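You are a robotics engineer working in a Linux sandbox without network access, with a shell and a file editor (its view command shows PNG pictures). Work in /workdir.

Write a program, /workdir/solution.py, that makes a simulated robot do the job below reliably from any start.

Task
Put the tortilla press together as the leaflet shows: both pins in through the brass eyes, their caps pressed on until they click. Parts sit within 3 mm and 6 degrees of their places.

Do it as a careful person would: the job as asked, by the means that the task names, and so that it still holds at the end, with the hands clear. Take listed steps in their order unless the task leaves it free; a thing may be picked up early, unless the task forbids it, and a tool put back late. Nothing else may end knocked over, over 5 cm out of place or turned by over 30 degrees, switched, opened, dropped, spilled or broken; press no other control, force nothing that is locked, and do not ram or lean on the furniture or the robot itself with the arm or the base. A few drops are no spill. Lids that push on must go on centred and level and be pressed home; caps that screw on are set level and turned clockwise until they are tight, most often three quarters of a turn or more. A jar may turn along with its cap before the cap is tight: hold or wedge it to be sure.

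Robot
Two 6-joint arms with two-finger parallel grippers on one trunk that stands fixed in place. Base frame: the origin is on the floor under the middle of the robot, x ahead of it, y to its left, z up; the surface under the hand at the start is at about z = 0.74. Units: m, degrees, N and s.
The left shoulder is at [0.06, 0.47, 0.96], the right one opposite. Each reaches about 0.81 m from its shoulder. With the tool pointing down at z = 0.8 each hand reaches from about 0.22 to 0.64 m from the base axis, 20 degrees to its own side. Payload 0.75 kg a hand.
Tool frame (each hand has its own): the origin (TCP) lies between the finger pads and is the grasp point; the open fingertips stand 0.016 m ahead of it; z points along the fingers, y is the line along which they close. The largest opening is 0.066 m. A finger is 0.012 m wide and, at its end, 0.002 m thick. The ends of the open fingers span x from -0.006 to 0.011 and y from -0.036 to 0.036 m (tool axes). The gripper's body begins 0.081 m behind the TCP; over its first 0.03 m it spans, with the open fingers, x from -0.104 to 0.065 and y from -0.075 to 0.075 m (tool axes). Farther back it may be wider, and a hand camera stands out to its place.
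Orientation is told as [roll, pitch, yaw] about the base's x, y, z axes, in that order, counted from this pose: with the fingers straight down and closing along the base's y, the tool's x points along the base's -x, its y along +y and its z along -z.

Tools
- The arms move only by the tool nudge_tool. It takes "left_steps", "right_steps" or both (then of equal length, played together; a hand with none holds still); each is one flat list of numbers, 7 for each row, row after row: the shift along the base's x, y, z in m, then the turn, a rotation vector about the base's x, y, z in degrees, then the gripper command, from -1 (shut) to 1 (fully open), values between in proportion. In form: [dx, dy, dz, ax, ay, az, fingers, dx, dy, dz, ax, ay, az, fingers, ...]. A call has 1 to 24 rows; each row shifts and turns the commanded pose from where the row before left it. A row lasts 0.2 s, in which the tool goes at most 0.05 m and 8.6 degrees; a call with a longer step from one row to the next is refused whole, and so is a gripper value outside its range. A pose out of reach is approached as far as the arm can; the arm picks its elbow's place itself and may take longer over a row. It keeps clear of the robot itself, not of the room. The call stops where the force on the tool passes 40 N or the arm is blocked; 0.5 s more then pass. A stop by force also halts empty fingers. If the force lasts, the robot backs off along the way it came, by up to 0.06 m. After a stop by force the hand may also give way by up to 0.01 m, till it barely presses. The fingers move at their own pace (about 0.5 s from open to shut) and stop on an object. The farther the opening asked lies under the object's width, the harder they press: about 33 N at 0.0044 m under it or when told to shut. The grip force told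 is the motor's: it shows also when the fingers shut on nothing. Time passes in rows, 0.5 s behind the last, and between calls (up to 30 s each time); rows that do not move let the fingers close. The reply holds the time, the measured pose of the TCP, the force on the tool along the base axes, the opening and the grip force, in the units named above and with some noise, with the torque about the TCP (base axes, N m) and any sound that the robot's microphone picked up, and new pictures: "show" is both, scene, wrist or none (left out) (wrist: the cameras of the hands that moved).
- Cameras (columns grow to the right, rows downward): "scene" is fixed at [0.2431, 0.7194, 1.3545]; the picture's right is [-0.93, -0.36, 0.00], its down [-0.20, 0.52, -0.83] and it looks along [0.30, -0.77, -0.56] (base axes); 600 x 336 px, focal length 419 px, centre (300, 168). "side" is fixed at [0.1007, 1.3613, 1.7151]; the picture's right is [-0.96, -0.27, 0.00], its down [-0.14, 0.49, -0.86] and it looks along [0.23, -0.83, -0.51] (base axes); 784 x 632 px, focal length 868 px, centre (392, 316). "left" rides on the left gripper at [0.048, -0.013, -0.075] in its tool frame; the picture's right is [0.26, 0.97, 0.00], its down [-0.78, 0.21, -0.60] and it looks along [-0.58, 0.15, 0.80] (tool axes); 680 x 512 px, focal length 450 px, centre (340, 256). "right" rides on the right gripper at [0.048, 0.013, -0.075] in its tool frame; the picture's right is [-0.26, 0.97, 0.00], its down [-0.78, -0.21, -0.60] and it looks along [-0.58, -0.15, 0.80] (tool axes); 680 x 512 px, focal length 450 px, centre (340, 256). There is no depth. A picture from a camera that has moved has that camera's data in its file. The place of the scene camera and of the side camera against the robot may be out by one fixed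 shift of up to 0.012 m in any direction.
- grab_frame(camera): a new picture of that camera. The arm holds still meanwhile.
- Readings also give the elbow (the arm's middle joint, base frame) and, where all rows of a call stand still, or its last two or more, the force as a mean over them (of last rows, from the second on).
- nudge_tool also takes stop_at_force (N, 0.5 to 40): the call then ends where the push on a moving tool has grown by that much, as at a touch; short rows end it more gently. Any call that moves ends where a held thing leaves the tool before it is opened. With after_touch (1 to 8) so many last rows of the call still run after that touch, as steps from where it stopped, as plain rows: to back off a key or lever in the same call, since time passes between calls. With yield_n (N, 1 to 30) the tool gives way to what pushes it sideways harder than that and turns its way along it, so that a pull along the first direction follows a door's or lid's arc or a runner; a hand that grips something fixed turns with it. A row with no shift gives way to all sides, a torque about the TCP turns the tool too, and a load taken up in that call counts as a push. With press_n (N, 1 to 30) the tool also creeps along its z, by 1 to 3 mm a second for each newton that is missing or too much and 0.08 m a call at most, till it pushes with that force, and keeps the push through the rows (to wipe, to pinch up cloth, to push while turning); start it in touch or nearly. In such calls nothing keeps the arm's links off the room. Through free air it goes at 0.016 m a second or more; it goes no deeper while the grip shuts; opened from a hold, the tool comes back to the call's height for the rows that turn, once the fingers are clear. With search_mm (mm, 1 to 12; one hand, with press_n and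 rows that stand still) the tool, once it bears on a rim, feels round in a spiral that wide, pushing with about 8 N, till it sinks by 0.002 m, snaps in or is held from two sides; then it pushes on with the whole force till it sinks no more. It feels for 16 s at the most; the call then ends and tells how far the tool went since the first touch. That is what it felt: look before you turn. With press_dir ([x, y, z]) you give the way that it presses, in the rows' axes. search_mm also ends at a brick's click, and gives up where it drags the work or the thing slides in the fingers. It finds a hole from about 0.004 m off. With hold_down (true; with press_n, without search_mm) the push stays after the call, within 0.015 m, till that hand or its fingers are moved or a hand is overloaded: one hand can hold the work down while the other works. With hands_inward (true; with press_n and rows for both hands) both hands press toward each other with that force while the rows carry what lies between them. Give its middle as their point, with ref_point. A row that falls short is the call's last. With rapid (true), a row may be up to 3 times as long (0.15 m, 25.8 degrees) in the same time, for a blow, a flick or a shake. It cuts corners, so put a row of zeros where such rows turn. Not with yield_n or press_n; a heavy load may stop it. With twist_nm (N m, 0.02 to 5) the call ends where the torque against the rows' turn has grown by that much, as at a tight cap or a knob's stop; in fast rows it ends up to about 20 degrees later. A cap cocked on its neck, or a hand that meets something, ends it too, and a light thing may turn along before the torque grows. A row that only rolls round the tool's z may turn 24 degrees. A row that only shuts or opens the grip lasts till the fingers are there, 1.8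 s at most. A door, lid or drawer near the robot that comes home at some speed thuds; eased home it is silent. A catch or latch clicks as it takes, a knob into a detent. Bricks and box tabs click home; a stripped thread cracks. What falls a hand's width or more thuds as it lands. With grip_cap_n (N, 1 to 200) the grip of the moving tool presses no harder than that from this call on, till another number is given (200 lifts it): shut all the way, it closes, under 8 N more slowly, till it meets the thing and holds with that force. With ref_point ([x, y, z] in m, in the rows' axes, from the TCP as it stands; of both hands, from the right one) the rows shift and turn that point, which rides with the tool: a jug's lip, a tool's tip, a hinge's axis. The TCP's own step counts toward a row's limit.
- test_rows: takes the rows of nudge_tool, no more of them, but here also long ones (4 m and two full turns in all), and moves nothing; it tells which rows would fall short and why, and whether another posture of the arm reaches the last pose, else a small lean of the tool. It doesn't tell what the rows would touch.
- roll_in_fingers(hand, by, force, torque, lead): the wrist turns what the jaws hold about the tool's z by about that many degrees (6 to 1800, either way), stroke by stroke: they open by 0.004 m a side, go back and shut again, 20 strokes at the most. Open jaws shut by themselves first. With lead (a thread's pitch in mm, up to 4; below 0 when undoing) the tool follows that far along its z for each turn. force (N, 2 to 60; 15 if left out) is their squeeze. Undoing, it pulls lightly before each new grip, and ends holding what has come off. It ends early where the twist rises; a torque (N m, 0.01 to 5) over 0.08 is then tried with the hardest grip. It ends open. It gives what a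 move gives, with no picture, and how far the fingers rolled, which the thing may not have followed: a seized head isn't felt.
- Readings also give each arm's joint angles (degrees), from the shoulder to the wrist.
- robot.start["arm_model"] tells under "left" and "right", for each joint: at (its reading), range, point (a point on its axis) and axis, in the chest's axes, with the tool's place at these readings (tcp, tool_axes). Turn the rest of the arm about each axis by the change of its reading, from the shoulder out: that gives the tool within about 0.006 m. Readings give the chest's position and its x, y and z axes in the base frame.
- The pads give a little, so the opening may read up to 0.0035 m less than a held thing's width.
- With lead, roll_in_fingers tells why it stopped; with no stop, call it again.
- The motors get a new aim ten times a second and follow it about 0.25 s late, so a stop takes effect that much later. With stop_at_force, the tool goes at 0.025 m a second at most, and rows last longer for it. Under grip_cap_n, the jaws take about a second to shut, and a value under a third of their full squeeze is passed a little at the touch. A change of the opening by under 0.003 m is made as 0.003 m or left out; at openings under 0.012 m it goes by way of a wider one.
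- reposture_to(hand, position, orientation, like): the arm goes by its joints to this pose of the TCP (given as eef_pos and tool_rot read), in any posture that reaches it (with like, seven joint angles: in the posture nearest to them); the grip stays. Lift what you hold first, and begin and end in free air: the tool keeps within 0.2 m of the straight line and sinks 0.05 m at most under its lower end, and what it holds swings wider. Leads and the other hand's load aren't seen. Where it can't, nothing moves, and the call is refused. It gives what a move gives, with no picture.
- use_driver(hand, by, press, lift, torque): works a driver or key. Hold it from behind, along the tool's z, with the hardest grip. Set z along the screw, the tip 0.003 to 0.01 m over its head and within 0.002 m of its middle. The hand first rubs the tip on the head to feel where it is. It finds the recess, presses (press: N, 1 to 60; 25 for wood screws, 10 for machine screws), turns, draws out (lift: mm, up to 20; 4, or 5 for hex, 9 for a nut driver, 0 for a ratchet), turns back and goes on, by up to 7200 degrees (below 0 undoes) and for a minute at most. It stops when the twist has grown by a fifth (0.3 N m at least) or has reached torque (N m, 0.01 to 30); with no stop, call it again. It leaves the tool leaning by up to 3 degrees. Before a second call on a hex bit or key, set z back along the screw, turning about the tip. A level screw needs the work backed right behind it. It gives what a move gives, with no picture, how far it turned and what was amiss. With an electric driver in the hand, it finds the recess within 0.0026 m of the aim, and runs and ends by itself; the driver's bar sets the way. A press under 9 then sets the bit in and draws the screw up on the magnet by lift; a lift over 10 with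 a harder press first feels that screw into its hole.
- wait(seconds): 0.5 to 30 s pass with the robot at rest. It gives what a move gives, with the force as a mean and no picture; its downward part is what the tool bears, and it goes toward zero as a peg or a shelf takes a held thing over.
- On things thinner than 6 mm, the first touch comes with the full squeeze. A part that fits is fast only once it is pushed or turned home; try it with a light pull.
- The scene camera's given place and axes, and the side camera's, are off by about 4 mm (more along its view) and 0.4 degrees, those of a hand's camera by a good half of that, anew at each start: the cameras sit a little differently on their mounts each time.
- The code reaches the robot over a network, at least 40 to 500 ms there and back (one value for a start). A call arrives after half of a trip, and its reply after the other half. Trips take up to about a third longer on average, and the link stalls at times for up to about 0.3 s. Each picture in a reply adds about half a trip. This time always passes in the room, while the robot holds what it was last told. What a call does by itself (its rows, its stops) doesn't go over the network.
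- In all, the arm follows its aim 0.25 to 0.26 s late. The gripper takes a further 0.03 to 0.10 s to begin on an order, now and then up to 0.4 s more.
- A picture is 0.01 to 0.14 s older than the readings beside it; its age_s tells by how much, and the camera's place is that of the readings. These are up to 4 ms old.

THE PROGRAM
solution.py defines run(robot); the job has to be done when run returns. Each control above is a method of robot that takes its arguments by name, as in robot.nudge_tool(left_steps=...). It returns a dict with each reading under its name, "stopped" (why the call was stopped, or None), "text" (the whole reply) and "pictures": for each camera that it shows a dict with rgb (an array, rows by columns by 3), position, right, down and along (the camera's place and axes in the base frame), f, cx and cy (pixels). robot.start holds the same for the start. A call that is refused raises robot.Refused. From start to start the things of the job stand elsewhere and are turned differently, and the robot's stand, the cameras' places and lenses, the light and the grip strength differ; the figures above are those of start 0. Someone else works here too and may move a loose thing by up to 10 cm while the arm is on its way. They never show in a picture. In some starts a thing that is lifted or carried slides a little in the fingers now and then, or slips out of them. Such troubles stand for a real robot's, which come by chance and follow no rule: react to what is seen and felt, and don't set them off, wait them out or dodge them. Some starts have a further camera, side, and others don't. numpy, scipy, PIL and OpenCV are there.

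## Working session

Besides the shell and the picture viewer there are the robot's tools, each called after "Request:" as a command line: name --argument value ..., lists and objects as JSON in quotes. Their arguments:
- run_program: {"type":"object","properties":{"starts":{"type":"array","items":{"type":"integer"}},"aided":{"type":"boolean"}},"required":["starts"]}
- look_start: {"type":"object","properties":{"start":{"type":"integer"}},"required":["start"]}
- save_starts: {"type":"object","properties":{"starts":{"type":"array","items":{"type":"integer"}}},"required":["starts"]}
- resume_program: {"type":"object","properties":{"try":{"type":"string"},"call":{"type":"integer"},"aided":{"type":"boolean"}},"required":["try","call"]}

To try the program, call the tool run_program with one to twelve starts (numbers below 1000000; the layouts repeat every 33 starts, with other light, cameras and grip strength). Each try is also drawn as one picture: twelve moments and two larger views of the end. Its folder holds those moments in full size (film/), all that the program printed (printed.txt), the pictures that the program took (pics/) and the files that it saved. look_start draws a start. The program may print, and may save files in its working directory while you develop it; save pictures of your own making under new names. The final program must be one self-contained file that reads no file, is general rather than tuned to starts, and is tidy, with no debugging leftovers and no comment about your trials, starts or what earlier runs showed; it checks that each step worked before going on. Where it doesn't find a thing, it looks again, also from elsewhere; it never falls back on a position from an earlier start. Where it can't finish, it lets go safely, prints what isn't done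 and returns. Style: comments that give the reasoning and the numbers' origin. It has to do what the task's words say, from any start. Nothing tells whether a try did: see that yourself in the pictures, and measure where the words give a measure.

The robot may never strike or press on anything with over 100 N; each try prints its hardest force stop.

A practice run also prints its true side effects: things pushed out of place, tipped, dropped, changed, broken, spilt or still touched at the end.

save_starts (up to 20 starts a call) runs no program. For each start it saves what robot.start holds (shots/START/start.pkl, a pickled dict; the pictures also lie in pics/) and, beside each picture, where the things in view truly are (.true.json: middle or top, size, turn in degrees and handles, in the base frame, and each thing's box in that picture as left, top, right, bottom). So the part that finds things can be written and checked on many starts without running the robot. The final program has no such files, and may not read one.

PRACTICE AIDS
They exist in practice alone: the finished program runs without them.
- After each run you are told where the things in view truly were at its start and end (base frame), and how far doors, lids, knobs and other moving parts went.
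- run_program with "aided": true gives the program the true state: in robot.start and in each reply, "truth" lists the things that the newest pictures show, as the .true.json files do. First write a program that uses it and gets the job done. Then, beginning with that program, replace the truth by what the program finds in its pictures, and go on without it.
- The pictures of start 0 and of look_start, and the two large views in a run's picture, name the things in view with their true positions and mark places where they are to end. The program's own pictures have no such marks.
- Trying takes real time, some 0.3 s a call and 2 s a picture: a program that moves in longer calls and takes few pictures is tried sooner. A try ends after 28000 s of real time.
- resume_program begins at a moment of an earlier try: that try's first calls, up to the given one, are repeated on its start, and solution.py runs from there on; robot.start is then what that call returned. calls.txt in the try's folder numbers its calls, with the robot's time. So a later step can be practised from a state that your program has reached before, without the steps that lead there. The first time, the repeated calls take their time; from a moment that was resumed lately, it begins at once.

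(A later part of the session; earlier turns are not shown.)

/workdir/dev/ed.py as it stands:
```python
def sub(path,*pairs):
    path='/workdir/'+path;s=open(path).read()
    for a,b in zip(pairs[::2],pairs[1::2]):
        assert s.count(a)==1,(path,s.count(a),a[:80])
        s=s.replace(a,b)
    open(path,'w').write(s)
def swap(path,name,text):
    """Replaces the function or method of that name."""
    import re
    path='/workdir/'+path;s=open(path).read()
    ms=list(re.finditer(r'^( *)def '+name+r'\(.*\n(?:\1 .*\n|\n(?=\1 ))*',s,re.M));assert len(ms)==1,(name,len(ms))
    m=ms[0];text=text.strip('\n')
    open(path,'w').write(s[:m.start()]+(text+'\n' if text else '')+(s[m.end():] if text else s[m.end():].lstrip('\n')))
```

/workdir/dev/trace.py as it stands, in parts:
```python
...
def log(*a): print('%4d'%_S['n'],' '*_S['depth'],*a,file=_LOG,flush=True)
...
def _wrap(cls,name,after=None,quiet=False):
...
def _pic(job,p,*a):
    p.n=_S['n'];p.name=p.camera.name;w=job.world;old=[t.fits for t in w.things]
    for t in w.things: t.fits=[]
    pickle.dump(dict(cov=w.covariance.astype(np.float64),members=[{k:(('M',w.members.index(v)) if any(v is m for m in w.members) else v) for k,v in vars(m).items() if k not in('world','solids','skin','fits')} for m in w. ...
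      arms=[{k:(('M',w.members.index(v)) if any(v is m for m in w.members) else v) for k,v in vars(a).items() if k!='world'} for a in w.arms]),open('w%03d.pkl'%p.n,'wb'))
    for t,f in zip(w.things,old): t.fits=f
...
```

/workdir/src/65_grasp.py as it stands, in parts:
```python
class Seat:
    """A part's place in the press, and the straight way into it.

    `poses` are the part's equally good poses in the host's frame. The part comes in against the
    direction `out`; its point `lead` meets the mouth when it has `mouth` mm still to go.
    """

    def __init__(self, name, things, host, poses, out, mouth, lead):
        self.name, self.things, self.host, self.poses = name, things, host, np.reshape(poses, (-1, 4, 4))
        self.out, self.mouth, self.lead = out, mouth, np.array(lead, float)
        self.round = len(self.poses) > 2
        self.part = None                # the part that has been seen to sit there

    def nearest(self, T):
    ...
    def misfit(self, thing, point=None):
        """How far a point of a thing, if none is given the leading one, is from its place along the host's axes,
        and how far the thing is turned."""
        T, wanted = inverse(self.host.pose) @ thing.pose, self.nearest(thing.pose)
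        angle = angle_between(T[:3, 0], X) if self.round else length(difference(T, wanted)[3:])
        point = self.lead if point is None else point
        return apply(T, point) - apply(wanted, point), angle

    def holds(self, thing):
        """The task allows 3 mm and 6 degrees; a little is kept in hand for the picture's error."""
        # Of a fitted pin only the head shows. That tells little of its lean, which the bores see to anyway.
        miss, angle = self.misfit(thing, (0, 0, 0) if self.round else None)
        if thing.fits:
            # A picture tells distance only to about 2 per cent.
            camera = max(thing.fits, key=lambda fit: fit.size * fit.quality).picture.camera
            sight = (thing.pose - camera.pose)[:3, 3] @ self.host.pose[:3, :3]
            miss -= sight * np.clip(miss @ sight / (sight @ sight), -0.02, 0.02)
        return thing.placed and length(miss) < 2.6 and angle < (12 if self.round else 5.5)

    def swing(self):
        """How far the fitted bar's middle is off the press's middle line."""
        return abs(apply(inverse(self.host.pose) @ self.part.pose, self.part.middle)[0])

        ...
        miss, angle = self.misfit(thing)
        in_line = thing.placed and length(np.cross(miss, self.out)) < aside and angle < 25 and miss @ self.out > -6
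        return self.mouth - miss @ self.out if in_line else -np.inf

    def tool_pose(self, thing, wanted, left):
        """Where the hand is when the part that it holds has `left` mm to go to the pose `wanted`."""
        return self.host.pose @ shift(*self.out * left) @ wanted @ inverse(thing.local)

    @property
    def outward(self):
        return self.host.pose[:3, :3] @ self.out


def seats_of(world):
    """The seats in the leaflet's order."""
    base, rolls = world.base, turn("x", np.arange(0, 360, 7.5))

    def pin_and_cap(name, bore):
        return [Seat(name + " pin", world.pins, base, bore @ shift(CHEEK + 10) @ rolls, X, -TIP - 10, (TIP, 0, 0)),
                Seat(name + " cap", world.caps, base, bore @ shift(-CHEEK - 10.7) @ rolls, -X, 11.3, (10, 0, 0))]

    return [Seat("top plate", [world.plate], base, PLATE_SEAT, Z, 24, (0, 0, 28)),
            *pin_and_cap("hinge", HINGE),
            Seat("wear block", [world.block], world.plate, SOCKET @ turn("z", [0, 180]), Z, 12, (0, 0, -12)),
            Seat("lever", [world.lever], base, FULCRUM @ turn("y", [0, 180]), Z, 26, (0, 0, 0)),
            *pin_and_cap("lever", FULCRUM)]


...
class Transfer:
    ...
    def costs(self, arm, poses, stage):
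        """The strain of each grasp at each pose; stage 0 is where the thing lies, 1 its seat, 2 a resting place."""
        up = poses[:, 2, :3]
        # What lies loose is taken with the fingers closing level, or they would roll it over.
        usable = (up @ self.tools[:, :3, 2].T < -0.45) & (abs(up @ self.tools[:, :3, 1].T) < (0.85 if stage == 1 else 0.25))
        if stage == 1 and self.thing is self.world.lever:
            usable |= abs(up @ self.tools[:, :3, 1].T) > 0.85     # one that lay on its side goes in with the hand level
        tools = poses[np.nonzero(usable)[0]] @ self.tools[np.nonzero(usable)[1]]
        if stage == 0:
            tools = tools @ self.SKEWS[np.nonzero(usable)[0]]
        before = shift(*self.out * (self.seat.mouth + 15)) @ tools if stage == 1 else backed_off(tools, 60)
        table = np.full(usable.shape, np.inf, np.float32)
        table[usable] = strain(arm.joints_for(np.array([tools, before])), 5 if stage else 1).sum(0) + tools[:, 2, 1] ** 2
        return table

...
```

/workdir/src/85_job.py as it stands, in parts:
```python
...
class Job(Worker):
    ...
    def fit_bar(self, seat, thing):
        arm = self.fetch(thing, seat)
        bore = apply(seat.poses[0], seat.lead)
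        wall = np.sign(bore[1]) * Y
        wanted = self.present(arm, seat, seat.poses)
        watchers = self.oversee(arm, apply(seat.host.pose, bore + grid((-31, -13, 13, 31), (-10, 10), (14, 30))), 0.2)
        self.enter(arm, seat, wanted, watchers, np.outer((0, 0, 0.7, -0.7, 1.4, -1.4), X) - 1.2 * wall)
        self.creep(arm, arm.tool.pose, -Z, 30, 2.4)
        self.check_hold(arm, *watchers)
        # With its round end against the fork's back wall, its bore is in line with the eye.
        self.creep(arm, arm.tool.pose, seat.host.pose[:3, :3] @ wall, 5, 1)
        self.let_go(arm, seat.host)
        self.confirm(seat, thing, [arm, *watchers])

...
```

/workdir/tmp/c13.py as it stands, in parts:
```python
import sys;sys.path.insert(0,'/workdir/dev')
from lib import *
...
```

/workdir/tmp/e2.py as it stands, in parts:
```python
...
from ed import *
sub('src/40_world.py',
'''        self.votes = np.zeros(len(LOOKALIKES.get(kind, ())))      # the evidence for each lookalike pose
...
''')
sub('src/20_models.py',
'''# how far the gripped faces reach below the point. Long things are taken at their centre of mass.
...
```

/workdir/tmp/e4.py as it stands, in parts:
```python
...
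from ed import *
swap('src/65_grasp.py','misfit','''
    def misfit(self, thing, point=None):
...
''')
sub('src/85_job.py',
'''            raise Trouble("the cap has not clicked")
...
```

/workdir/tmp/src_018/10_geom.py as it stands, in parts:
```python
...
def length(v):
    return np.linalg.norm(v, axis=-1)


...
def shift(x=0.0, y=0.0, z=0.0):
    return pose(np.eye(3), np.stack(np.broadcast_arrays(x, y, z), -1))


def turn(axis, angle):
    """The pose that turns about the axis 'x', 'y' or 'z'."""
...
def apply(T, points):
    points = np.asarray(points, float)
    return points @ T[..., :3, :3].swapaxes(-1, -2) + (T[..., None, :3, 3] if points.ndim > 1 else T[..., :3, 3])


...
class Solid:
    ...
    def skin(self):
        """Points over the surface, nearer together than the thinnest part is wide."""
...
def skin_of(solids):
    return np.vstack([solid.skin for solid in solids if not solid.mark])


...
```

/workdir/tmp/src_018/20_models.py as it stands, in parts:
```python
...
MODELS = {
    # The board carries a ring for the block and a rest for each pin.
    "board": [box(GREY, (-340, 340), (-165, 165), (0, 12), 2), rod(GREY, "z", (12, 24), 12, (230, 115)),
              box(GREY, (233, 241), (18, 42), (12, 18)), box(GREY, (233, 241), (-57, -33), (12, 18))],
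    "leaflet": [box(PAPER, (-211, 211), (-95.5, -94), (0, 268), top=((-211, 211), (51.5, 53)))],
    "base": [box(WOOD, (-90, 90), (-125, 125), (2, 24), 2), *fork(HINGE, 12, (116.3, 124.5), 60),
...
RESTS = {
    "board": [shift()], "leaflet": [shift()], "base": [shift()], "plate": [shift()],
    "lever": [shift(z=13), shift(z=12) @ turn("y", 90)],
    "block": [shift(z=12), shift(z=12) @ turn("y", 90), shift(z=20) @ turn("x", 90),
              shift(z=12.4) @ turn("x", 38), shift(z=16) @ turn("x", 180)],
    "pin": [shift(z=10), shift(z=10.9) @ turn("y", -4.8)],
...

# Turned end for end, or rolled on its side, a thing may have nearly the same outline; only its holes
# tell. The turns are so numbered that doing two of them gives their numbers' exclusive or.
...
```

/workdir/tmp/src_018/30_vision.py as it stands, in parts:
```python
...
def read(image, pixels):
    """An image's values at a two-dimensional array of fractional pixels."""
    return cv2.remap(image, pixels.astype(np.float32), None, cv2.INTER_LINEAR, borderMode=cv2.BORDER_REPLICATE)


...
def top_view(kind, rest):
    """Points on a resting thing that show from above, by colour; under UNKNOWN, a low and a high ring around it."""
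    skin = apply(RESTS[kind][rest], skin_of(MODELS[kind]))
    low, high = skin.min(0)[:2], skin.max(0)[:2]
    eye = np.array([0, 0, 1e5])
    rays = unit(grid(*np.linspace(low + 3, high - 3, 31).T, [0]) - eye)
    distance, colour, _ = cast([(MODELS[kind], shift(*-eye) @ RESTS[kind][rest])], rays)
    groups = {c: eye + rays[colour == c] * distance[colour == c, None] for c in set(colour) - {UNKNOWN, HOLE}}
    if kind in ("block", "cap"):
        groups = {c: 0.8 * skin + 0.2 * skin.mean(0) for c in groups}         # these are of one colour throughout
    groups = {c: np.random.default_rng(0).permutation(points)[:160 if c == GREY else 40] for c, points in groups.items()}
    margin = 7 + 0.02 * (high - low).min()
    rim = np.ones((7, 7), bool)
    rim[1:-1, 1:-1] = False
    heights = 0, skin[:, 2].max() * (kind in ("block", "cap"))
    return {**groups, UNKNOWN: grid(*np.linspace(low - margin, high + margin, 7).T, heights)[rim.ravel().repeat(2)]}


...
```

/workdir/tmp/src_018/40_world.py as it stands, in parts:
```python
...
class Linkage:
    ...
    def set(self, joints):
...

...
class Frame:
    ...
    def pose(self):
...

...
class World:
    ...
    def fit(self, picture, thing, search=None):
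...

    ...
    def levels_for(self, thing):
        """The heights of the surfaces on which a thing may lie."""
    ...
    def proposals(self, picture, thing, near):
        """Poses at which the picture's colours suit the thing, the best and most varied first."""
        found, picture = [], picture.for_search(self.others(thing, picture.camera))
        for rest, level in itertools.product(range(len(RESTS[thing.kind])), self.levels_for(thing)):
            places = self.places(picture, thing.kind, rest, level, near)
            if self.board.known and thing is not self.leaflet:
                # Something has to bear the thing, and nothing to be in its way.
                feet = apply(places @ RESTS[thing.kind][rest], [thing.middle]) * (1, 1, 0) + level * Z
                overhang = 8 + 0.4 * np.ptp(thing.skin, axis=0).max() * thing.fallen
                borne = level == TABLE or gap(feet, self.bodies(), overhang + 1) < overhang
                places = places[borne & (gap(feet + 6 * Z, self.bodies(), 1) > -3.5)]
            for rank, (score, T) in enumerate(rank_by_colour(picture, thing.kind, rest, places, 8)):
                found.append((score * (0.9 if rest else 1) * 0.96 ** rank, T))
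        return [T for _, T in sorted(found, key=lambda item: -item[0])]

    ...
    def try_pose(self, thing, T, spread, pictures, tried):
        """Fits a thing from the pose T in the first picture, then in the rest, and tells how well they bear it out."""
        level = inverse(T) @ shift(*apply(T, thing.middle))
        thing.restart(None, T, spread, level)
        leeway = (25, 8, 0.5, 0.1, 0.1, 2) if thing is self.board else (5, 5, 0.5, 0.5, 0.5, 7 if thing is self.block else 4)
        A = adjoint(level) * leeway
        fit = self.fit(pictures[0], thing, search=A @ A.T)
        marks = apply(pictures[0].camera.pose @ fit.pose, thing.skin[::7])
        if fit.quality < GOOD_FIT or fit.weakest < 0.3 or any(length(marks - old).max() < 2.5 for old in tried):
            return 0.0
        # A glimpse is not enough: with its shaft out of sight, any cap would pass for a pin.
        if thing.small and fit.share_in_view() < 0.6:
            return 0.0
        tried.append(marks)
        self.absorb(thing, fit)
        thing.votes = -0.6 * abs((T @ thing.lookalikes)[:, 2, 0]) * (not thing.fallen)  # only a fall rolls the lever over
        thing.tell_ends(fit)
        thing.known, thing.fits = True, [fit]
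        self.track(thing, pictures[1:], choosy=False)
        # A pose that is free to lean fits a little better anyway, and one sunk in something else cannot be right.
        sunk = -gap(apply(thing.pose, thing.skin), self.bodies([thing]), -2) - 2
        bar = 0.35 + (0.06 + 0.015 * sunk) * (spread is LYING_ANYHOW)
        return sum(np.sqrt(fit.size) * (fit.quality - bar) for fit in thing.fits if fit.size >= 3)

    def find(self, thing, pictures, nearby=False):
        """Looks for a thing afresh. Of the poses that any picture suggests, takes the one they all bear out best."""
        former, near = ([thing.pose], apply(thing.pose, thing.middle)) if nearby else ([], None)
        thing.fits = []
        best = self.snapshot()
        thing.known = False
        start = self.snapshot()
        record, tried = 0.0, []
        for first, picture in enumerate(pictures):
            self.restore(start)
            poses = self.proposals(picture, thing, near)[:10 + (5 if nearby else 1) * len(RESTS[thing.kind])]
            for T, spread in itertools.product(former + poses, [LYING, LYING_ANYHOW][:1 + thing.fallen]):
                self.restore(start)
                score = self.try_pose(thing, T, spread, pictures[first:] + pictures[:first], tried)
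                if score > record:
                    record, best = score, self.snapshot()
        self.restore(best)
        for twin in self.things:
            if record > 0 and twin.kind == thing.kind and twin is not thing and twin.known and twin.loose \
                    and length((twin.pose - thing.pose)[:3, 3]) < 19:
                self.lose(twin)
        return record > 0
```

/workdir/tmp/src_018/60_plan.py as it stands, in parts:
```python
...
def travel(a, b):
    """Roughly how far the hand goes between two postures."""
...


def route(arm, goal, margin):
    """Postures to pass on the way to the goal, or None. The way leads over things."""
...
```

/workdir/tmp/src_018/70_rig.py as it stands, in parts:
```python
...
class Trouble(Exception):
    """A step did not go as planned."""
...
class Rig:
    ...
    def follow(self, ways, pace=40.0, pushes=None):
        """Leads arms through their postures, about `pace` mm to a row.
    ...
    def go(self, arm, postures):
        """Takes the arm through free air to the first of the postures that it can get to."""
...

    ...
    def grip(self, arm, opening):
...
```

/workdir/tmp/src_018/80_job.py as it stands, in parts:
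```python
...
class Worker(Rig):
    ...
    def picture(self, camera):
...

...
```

```bash
cd /workdir && cat > tmp/e5.py <<'E'
import sys;sys.path.insert(0,'/workdir/dev')
from ed import *
swap('src/65_grasp.py','holds','''
    def holds(self, thing):
        """The task allows 3 mm and 6 degrees; a little is kept in hand for the picture's error."""
        # Of a fitted pin only the head shows. That tells little of its lean, which the bores see to anyway.
        miss, angle = self.misfit(thing, (0, 0, 0) if self.round else None)
        if thing.fits:
            # A picture tells distance only to about 2 per cent.
            camera = max(thing.fits, key=lambda fit: fit.size * fit.quality).picture.camera
            sight = (thing.pose - camera.pose)[:3, 3] @ self.host.pose[:3, :3]
            miss -= sight * np.clip(miss @ sight / (sight @ sight), -0.02, 0.02)
        # A part can be off only toward the seat's open sides; any other way, it is the picture that errs.
        loose = length(np.maximum([miss @ self.out, -miss @ self.wall], 0))
        return thing.placed and loose < 2.6 and length(miss) < 7 and angle < (12 if self.round else 5.5)
''')
sub('src/65_grasp.py',
'''    direction `out`; its point `lead` meets the mouth when it has `mouth` mm still to go.
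''','''    direction `out`; its point `lead` meets the mouth when it has `mouth` mm still to go. A fork
    has its back in the direction `wall`.
''',
'out, mouth, lead):','out, mouth, lead, wall=np.zeros(3)):',
'self.out, self.mouth, self.lead = out, mouth, np.array(lead, float)','self.out, self.mouth, self.lead, self.wall = out, mouth, np.array(lead, float), wall',
'Z, 24, (0, 0, 28)),','Z, 24, (0, 0, 28), Y),','Z, 26, (0, 0, 0)),','Z, 26, (0, 0, 0), -Y),')
sub('src/85_job.py',
'''        wall = np.sign(bore[1]) * Y
''','','X) - 1.2 * wall)','X) - 1.2 * seat.wall)','[:3, :3] @ wall, 5, 1)','[:3, :3] @ seat.wall, 5, 1)')
sub('src/20_models.py',
'''# Turned end for end,''','''

def propped(kind, T):
    return shift(z=-apply(T, skin_of(MODELS[kind]))[:, 2].min()) @ T


# After a fall, a long thing may also lean on something.
LEANING = {"plate": [turn(axis, angle) for angle in (15, -15, 32, -32) for axis in "xy"],
           "lever": [turn("x", angle) for angle in (14, 30)],
           "pin": [turn("y", angle) for angle in (20, -25, 45, -50)]}
POSTURES = {kind: rests + [propped(kind, T) for T in LEANING.get(kind, ())] for kind, rests in RESTS.items()}

# Turned end for end,''')
s=open('/workdir/src/30_vision.py').read().replace('RESTS[kind][rest]','POSTURES[kind][rest]');open('/workdir/src/30_vision.py','w').write(s)
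sub('src/40_world.py',
'''        for rest, level in itertools.product(range(len(RESTS[thing.kind])), self.levels_for(thing)):
''','''        for (rest, posture), level in itertools.product(enumerate(thing.postures), self.levels_for(thing)):
''',
'''                feet = apply(places @ RESTS[thing.kind][rest], [thing.middle]) * (1, 1, 0) + level * Z
''','''                skin = apply(posture, thing.skin)
                feet = apply(places, [skin[skin[:, 2] < 6.5].mean(0) * (1, 1, 0)])
''',
'''[:10 + (5 if nearby else 1) * len(RESTS[thing.kind])]''','''[:10 + (5 if nearby else 2) * len(thing.postures)]''',
'''        leeway = (25, 8, 0.5, 0.1, 0.1, 2) if thing is self.board else (5, 5, 0.5, 0.5, 0.5, 7 if thing is self.block else 4)
''','''        leeway = (25, 8, 0.5, 0.1, 0.1, 2) if thing is self.board else np.minimum(spread, (5, 5, 3, 3, 3, 7 if thing is self.block else 4))
''',
'''    @property
    def placed(self):''','''    @property
    def postures(self):
        return (POSTURES if self.fallen else RESTS)[self.kind]

    @property
    def placed(self):''')
sub('src/65_grasp.py',
'''        usable = (up @ self.tools[:, :3, 2].T < -0.45) & (abs(up @ self.tools[:, :3, 1].T) < (0.85 if stage == 1 else 0.25))
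        if stage == 1 and self.thing is self.world.lever:
            usable |= abs(up @ self.tools[:, :3, 1].T) > 0.85     # one that lay on its side goes in with the hand level
''','''        slant = abs(up @ self.tools[:, :3, 1].T)
        usable = (up @ self.tools[:, :3, 2].T < -0.45) & (slant < (0.85 if stage == 1 else slant.min(initial=1) + 0.25))
        if stage == 1 and self.thing is self.world.lever:
            usable |= slant > 0.85              # one that lay on its side goes in with the hand level
''')
E
python3 tmp/e5.py; cat > dev/x_drop.py <<'E'

_D={}
def _drop_go(job,arm,postures,_go=Job.go):
    if 'rng' not in _D:
        _D['rng']=r=np.random.default_rng(int(abs(sum(job.robot.start['pictures']['scene']['position']))*1e7)%99991+SEED)
        _D['todo']={k for k,p in PROB.items() if r.random()<p}
    t=arm.held
    if t and t.kind in _D['todo'] and traceback.extract_stack()[-2].name=='present':
        _D['todo'].discard(t.kind);share=_D['rng'].uniform(.35,1)
        way=next(w for w in (route(arm,postures[0],m) for m in (36,20,8)) if w is not None)
        c=np.array([arm.joints,*way]);d=np.r_[0,np.cumsum(travel(c[:-1],c[1:]))]
        part=[q for q,x in zip(c[1:],d[1:]) if x<share*d[-1]]+[np.array([np.interp(share*d[-1],d,a) for a in c.T])]
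        job.follow({arm:part},24);job.grip(arm,arm.width+7);job.grip(arm,0)
        log('FORCED DROP',t.kind,'%.2f'%share,apply(t.pose,t.middle),'w',arm.width);_D['kind']=t.kind;_D['told']=None
        raise Trouble('forced drop of the '+t.kind)
    return _go(job,arm,postures)
Job.go=_drop_go
def _truth(job,p,*a):
    key={'plate':'top plate','lever':'lever','pin':'pivot pin','cap':'pin cap','block':'block'}.get(_D.get('kind'))
    tr=_S['last'].get('truth') or []
    tr=tr['things'] if isinstance(tr,dict) else tr
    pickle.dump(tr,open('t%03d.pkl'%p.n,'wb'))
    for t in tr:
        if key and key in t['name']:
            c=tuple((np.array(t['centre'])*200).round())
            if c not in _D.setdefault('seen',set()): _D['seen'].add(c);log('TRUE',key,np.array(t['centre'])*1e3,'yaw',t.get('yaw'),'tilt',t.get('tilt'))
_wrap(Job,'picture',_truth,True)
SEED=0;PROB=dict(plate=.6,pin=.8,cap=.8,block=.8,lever=.9)
E
python3 dev/build.py dev/trace.py dev/x_1.py dev/x_drop.py; OMP_NUM_THREADS=1 python3 tmp/c13.py | sed 's/np.float64//g' | head -9; OMP_NUM_THREADS=1 python3 dev/t_stock.py tmp/m1.png 018_15 018_17 018_20 018_22; grep -n "find plate" runs/018_start24/trace.txt
```

```text
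[('base', [(0.61)]), ('plate', [(0.51)]), ('board', [(0.79)])]
True [ 443.55 -137.78  764.94] [ 1.   -0.06 -0.  ] [-1. -0. -0.] [ 0.  -0.5 -0.3 -0.3] [(0.8490238956074656)] 7.157391548156738
4.3123655 right 26 [(0, np.int64(2), np.int64(720)), (1, np.int64(1), np.int64(720))] 8.261346340179443
[('base', [(0.44)]), ('plate', [(0.78)]), ('board', [(0.82)])]
True [ 442.98 -138.75  765.11] [ 1.   -0.06  0.  ] [-1.    0.   -0.02] [ 0.  -0.5 -0.5 -0.5] [(0.7264474334841535)] 11.775834321975708
3.4769416 right 26 [(0, np.int64(0), np.int64(714)), (1, np.int64(1), np.int64(720)), (2, np.int64(1413), np.int64(714)), (2, np.int64(1413), np.int64(720))] 13.487728834152222
[('base', [(0.89)]), ('plate', [(0.76)]), ('board', [(0.7)])]
True [ 332.95 -210.15  764.81] [-0.51  0.86  0.01] [0.01 0.01 1.  ] [ 0.   -0.49 -0.6  -0.6 ] [(0.8557480288019662)] 1.6631453037261963
0.04622393 right 24 [(0, np.int64(0), np.int64(389)), (1, np.int64(0), np.int64(389))] 2.780101776123047
[(('block', 'false'), 2), (('block', 'ok'), 8), (('cap', 'ok'), 10), (('pin', 'ok'), 12)] 78.82595896720886
9:   5     find plate True [472.9 278.8 771.9] 6 [0. 0. 1.] [(82, 63), (88, 203)]
92:  64     find plate True [511.  268.3 771.9] 2 [0. 0. 1.] [(90, 153), (87, 50)]
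```

```bash
cd /workdir && ls && wc -l src/* && cat dev/x_drop.py && cat dev/build.py && cat dev/x_1.py
```

```text
dev
mont.py
pics
runs
shots
solution.py
src
start0
tmp
trace.txt
   240 src/10_geom.py
   100 src/20_models.py
   333 src/30_vision.py
   444 src/40_world.py
   112 src/50_arm.py
   105 src/60_plan.py
   318 src/65_grasp.py
   142 src/70_rig.py
   204 src/80_job.py
   271 src/85_job.py
  2269 total

_D={}
def _drop_go(job,arm,postures,_go=Job.go):
    if 'rng' not in _D:
        _D['rng']=r=np.random.default_rng(int(abs(sum(job.robot.start['pictures']['scene']['position']))*1e7)%99991+SEED)
        _D['todo']={k for k,p in PROB.items() if r.random()<p}
    t=arm.held
    if t and t.kind in _D['todo'] and traceback.extract_stack()[-2].name=='present':
        _D['todo'].discard(t.kind);share=_D['rng'].uniform(.35,1)
        way=next(w for w in (route(arm,postures[0],m) for m in (36,20,8)) if w is not None)
        c=np.array([arm.joints,*way]);d=np.r_[0,np.cumsum(travel(c[:-1],c[1:]))]
        part=[q for q,x in zip(c[1:],d[1:]) if x<share*d[-1]]+[np.array([np.interp(share*d[-1],d,a) for a in c.T])]
        job.follow({arm:part},24);job.grip(arm,arm.width+7);job.grip(arm,0)
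        log('FORCED DROP',t.kind,'%.2f'%share,apply(t.pose,t.middle),'w',arm.width);_D['kind']=t.kind;_D['told']=None
        raise Trouble('forced drop of the '+t.kind)
    return _go(job,arm,postures)
Job.go=_drop_go
def _truth(job,p,*a):
    key={'plate':'top plate','lever':'lever','pin':'pivot pin','cap':'pin cap','block':'block'}.get(_D.get('kind'))
    tr=_S['last'].get('truth') or []
    tr=tr['things'] if isinstance(tr,dict) else tr
    pickle.dump(tr,open('t%03d.pkl'%p.n,'wb'))
    for t in tr:
        if key and key in t['name']:
            c=tuple((np.array(t['centre'])*200).round())
            if c not in _D.setdefault('seen',set()): _D['seen'].add(c);log('TRUE',key,np.array(t['centre'])*1e3,'yaw',t.get('yaw'),'tilt',t.get('tilt'))
_wrap(Job,'picture',_truth,True)
SEED=0;PROB=dict(plate=.6,pin=.8,cap=.8,block=.8,lever=.9)
import sys,glob
src=''.join(open(f).read() for f in sorted(glob.glob('/workdir/src/[1-8]*.py')))
for f in sys.argv[1:]: src+='\n'+open(f).read()
open('/workdir/solution.py','w').write(src.rstrip()+'\n')
compile(src,'solution.py','exec')
_run=run
ATTEMPTS=4
def run(robot):
    try: _run(_Robot(robot))
    except Exception: log('CRASH',traceback.format_exc().replace('\n',' / ')[-900:]);print('CRASH')
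    log('cpu',time.process_time())
```

Request:
run_program --starts '[66,68,70,72,74,76]' --aided true

```text
start 66: the program ran to its end; ended at 1537 s after 723 calls; force stops 0; side effects: press lever was dropped, not set down; press plate was dropped, not set down; picture: runs/019_start66/film.png
truly, at the start (base frame, m): press base middle [0.437, -0.046, 0.805], turned -107.0 degrees; top plate middle [0.548, 0.234, 0.772], turned 179.0 degrees; brass wear block middle [0.597, -0.262, 0.766], turned -54.0 degrees; walnut lever middle [0.467, -0.208, 0.765], turned -88.0 degrees; red-headed pivot pin middle [0.492, -0.32, 0.762], turned 174.0 degrees; red-headed pivot pin middle [0.417, -0.322, 0.762], turned 174.0 degrees; red pin cap middle [0.331, 0.208, 0.762], turned 176.0 degrees; red pin cap middle [0.333, 0.118, 0.762], turned 176.0 degrees; grey prep board middle [0.459, -0.058, 0.752], turned -88.0 degrees
truly, at the end (base frame, m): press base middle [0.429, -0.005, 0.805], turned -91.0 degrees; top plate middle [0.444, -0.006, 0.797], turned -91.0 degrees; brass wear block middle [0.479, -0.006, 0.819], turned 89.0 degrees; walnut lever middle [0.447, -0.005, 0.846], turned -91.0 degrees; red-headed pivot pin middle [0.532, -0.011, 0.804], turned -1.0 degrees; red-headed pivot pin middle [0.329, -0.006, 0.845], turned 179.0 degrees; red pin cap middle [0.33, 0.039, 0.845], turned -2.0 degrees; red pin cap middle [0.533, 0.034, 0.804], turned 180.0 degrees; red tape gun middle [0.524, 0.469, 0.769], turned 10.0 degrees; brown carton back bottom flap middle [0.361, 0.675, 0.751], turned to 0.0 degrees (shut 90.0, open 0.0); brown carton back wall middle [0.45, 0.675, 0.751], turned to 178.0 degrees (shut 90.0, open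 0.0)
truly, parts that move: brown carton back bottom flap turns from 90 (shut) to 0 (open) degrees: 0 at the start, 0 to 0 on the way, 0 at the end; brown carton back wall turns from 90 (shut) to 0 (open) degrees: 178 at the start, 178 to 178 on the way, 178 at the end; brown carton back top flap turns from 90 (shut) to 0 (open) degrees: 0 at the start, 0 to 0 on the way, 0 at the end; brown carton right bottom flap turns from 90 (shut) to 0 (open) degrees: -0 at the start, -0 to -0 on the way, -0 at the end
Trouble: forced drop of the plate.
Trouble: forced drop of the pin.
Trouble: forced drop of the cap.
Trouble: the cap has slipped in the fingers.
Trouble: no hand can bring the cap to its place.
Trouble: forced drop of the block.
Trouble: forced drop of the lever.
The press is assembled.

start 68: the program ran to its end; ended at 1528 s after 760 calls; force stops 0; side effects: none; picture: runs/019_start68/film.png
truly, at the start (base frame, m): press base middle [0.495, -0.09, 0.805], turned 15.0 degrees; top plate middle [0.49, 0.192, 0.772], turned -89.0 degrees; brass wear block middle [0.598, -0.269, 0.766], turned 47.0 degrees; walnut lever middle [0.315, -0.309, 0.765], turned -175.0 degrees; red-headed pivot pin middle [0.476, -0.296, 0.762], turned 173.0 degrees; red-headed pivot pin middle [0.401, -0.297, 0.762], turned 173.0 degrees; red pin cap middle [0.325, 0.235, 0.762], turned 175.0 degrees; red pin cap middle [0.326, 0.145, 0.762], turned 175.0 degrees; grey prep board middle [0.448, -0.033, 0.752], turned -89.0 degrees
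truly, at the end (base frame, m): press base middle [0.424, 0.009, 0.805], turned -86.0 degrees; top plate middle [0.439, 0.009, 0.797], turned -86.0 degrees; brass wear block middle [0.474, 0.011, 0.819], turned 95.0 degrees; walnut lever middle [0.443, 0.009, 0.846], turned -87.0 degrees; red-headed pivot pin middle [0.527, 0.011, 0.804], turned -176.0 degrees; red-headed pivot pin middle [0.325, -0.001, 0.845], turned -175.0 degrees; red pin cap middle [0.322, 0.044, 0.845], turned 3.0 degrees; red pin cap middle [0.524, 0.057, 0.805], turned -176.0 degrees; red tape gun middle [0.524, 0.519, 0.769], turned 10.0 degrees; brown carton right wall middle [0.45, 0.69, 0.744], turned to 2.0 degrees (shut 90.0, open 0.0)
truly, parts that move: brown carton right wall turns from 90 (shut) to 0 (open) degrees: 2 at the start, 2 to 2 on the way, 2 at the end; brown carton back bottom flap turns from 90 (shut) to 0 (open) degrees: 0 at the start, 0 to 0 on the way, 0 at the end; brown carton right top flap turns from 90 (shut) to 0 (open) degrees: -0 at the start, -0 to -0 on the way, -0 at the end; brown carton back top flap turns from 90 (shut) to 0 (open) degrees: 0 at the start, 0 to 0 on the way, 0 at the end; brown carton back wall turns from 90 (shut) to 0 (open) degrees: 178 at the start, 178 to 178 on the way, 178 at the end; brown carton right bottom flap turns from 90 (shut) to 0 (open) degrees: -0 at the start, -0 to -0 on the way, -0 at the end
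Trouble: forced drop of the plate.
Trouble: forced drop of the pin.
Trouble: forced drop of the cap.
Trouble: forced drop of the block.
Trouble: the wear block is not to be seen.
Trouble: the wear block is not to be seen.
The press is assembled.

start 70: the program ran to its end; ended at 1309 s after 601 calls; force stops 0; side effects: none; picture: runs/019_start70/film.png
truly, at the start (base frame, m): press base middle [0.508, -0.022, 0.805], turned -1.0 degrees; top plate middle [0.49, 0.273, 0.772], turned -89.0 degrees; brass wear block middle [0.57, -0.274, 0.766], turned -103.0 degrees; walnut lever middle [0.292, -0.137, 0.765], turned -180.0 degrees; red-headed pivot pin middle [0.478, -0.215, 0.762], turned 173.0 degrees; red-headed pivot pin middle [0.403, -0.217, 0.762], turned 173.0 degrees; red pin cap middle [0.324, 0.315, 0.762], turned 176.0 degrees; red pin cap middle [0.325, 0.225, 0.762], turned 176.0 degrees; grey prep board middle [0.449, 0.047, 0.752], turned -89.0 degrees
truly, at the end (base frame, m): press base middle [0.424, 0.028, 0.805], turned -88.0 degrees; top plate middle [0.439, 0.029, 0.797], turned -88.0 degrees; brass wear block middle [0.474, 0.03, 0.819], turned -88.0 degrees; walnut lever middle [0.443, 0.03, 0.846], turned -87.0 degrees; red-headed pivot pin middle [0.54, -0.176, 0.76], turned 8.0 degrees; red-headed pivot pin middle [0.527, 0.028, 0.804], turned -178.0 degrees; red pin cap middle [0.324, 0.315, 0.762], turned 176.0 degrees; red tape gun middle [0.524, 0.569, 0.769], turned 10.0 degrees
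Trouble: the plate has moved.
Trouble: forced drop of the pin.
Trouble: forced drop of the cap.
Trouble: forced drop of the block.
Trouble: forced drop of the lever.
Trouble: no hand can bring the lever to its place.
Trouble: the lever is not where it was.
Trouble: the lever is not where it was.
Not done: lever, lever pin, lever cap.

start 72: the program ran to its end; ended at 700 s after 299 calls; force stops 0; side effects: none; picture: runs/019_start72/film.png
truly, at the start (base frame, m): press base middle [0.439, 0.05, 0.805], turned 90.0 degrees; top plate middle [0.49, 0.29, 0.772], turned -89.0 degrees; brass wear block middle [0.536, -0.124, 0.764], turned 122.0 degrees; walnut lever middle [0.458, -0.086, 0.765], turned -89.0 degrees; red-headed pivot pin middle [0.482, -0.198, 0.762], turned 173.0 degrees; red-headed pivot pin middle [0.407, -0.2, 0.762], turned 173.0 degrees; red pin cap middle [0.323, 0.331, 0.762], turned 176.0 degrees; red pin cap middle [0.326, 0.241, 0.762], turned 176.0 degrees; grey prep board middle [0.45, 0.064, 0.752], turned -89.0 degrees
truly, at the end (base frame, m): press base middle [0.42, 0.031, 0.805], turned 94.0 degrees; top plate middle [0.406, 0.06, 0.815], turned -86.0 degrees; brass wear block middle [0.536, -0.124, 0.764], turned 95.0 degrees; walnut lever middle [0.326, -0.182, 0.765], turned -148.0 degrees; red-headed pivot pin middle [0.482, -0.198, 0.762], turned 174.0 degrees; red-headed pivot pin middle [0.407, -0.2, 0.762], turned 174.0 degrees; red pin cap middle [0.323, 0.331, 0.762], turned 176.0 degrees; red pin cap middle [0.323, 0.241, 0.762], turned 177.0 degrees; grey prep board middle [0.45, 0.064, 0.752], turned -89.0 degrees; press leaflet middle [0.786, 0.057, 0.873], turned -95.0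 degrees
Trouble: the plate has moved.
Trouble: forced drop of the plate.
Trouble: a pose was out of reach.
Trouble: the plate lies badly in the fingers.
Could not clear the hands: there is no room for the plate.
Could not clear the hands: stopped in row 4 (left hand): the arm was blocked (hand on something outside); the commanded pose is now the measured one.
Not done: top plate, hinge pin, hinge cap, wear block, lever, lever pin, lever cap.

start 74: the program ran to its end; ended at 1749 s after 668 calls; force stops 0; side effects: press plate was dropped, not set down; press lever was dropped, not set down; picture: runs/019_start74/film.png
truly, at the start (base frame, m): press base middle [0.477, 0.036, 0.805], turned -87.0 degrees; top plate middle [0.547, 0.236, 0.772], turned 93.0 degrees; brass wear block middle [0.684, -0.271, 0.754], turned 35.0 degrees; walnut lever middle [0.508, -0.133, 0.765], turned -90.0 degrees; red-headed pivot pin middle [0.529, -0.246, 0.762], turned 172.0 degrees; red-headed pivot pin middle [0.454, -0.246, 0.762], turned 172.0 degrees; red pin cap middle [0.383, 0.287, 0.762], turned 175.0 degrees; red pin cap middle [0.383, 0.197, 0.762], turned 175.0 degrees; grey prep board middle [0.504, 0.017, 0.752], turned -90.0 degrees
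truly, at the end (base frame, m): press base middle [0.417, 0.005, 0.804], turned -88.0 degrees; top plate middle [0.432, 0.005, 0.796], turned -88.0 degrees; brass wear block middle [0.467, 0.006, 0.818], turned -89.0 degrees; walnut lever middle [0.439, -0.019, 0.848], turned -95.0 degrees; red-headed pivot pin middle [0.455, -0.246, 0.762], turned 172.0 degrees; red pin cap middle [0.383, 0.287, 0.762], turned 175.0 degrees; red pin cap middle [0.519, 0.05, 0.805], turned -178.0 degrees; red tape gun middle [0.574, 0.519, 0.769], turned 10.0 degrees
truly, parts that move: brown carton right bottom flap turns from 90 (shut) to 0 (open) degrees: -0 at the start, -0 to -0 on the way, -0 at the end
Trouble: forced drop of the plate.
Trouble: forced drop of the pin.
Trouble: forced drop of the cap.
Trouble: the cap has slipped in the fingers.
Trouble: forced drop of the block.
Trouble: stopped in row 9 (right hand): the held thing left the tool; the commanded pose is now the measured one.
Trouble: forced drop of the lever.
Trouble: the lever is not where it was.
Trouble: the lever is not where it was.
Trouble: the lever is not where it was.
Not done: lever, lever pin, lever cap.

start 76: the program ran to its end; ended at 1261 s after 547 calls; force stops 0; side effects: none; picture: runs/019_start76/film.png
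truly, at the start (base frame, m): press base middle [0.48, -0.085, 0.805], turned -90.0 degrees; top plate middle [0.523, 0.148, 0.772], turned -108.0 degrees; brass wear block middle [0.582, -0.418, 0.766], turned 31.0 degrees; walnut lever middle [0.4, -0.253, 0.765], turned -82.0 degrees; red-headed pivot pin middle [0.48, -0.348, 0.762], turned 172.0 degrees; red-headed pivot pin middle [0.405, -0.348, 0.762], turned 172.0 degrees; red pin cap middle [0.335, 0.185, 0.762], turned 175.0 degrees; red pin cap middle [0.335, 0.095, 0.762], turned 175.0 degrees; grey prep board middle [0.455, -0.085, 0.752], turned -90.0 degrees
truly, at the end (base frame, m): press base middle [0.433, -0.003, 0.805], turned -92.0 degrees; top plate middle [0.448, -0.004, 0.797], turned -92.0 degrees; brass wear block middle [0.483, -0.005, 0.819], turned -92.0 degrees; walnut lever middle [0.431, -0.031, 0.854], turned -92.0 degrees; red-headed pivot pin middle [0.536, -0.01, 0.804], turned 178.0 degrees; red-headed pivot pin middle [0.406, -0.347, 0.762], turned 171.0 degrees; red pin cap middle [0.336, 0.186, 0.762], turned 174.0 degrees; red pin cap middle [0.537, 0.035, 0.804], turned -2.0 degrees; brown carton right bottom flap middle [0.365, 0.59, 0.744], turned to -0.0 degrees (shut 90.0, open 0.0); brown carton back bottom flap middle [0.361, 0.625, 0.751], turned to 0.0 degrees (shut 90.0, open 0.0); brown carton right wall middle [0.45, 0.59, 0.744], turned to 2.0 degrees (shut 90.0, open 0.0); red tape gun middle [0.524, 0.419, 0.769], turned 10.0 degrees; brown carton back wall middle [0.45, 0.625, 0.751], turned to 178.0 degrees (shut 90.0, open 0.0); brown carton back top flap middle [0.539, 0.625, 0.751], turned to 0.0 degrees (shut 90.0, open 0.0)
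truly, parts that move: brown carton right bottom flap turns from 90 (shut) to 0 (open) degrees: -0 at the start, -0 to -0 on the way, -0 at the end; brown carton back bottom flap turns from 90 (shut) to 0 (open) degrees: 0 at the start, 0 to 0 on the way, 0 at the end; brown carton back wall turns from 90 (shut) to 0 (open) degrees: 178 at the start, 178 to 178 on the way, 178 at the end; brown carton right wall turns from 90 (shut) to 0 (open) degrees: 2 at the start, 2 to 2 on the way, 2 at the end; brown carton back top flap turns from 90 (shut) to 0 (open) degrees: 0 at the start, 0 to 0 on the way, 0 at the end; brown carton right top flap turns from 90 (shut) to 0 (open) degrees: -0 at the start, -0 to -0 on the way, -0 at the end; brown carton front bottom flap turns from 90 (shut) to 0 (open) degrees: 0 at the start, 0 to 0 on the way, 0 at the end
Trouble: forced drop of the plate.
Trouble: forced drop of the cap.
Trouble: forced drop of the block.
Trouble: forced drop of the lever.
Trouble: the lever is not where it was.
Trouble: no hand can bring the lever to its place.
Trouble: the lever is not where it was.
Not done: lever, lever pin, lever cap.
```

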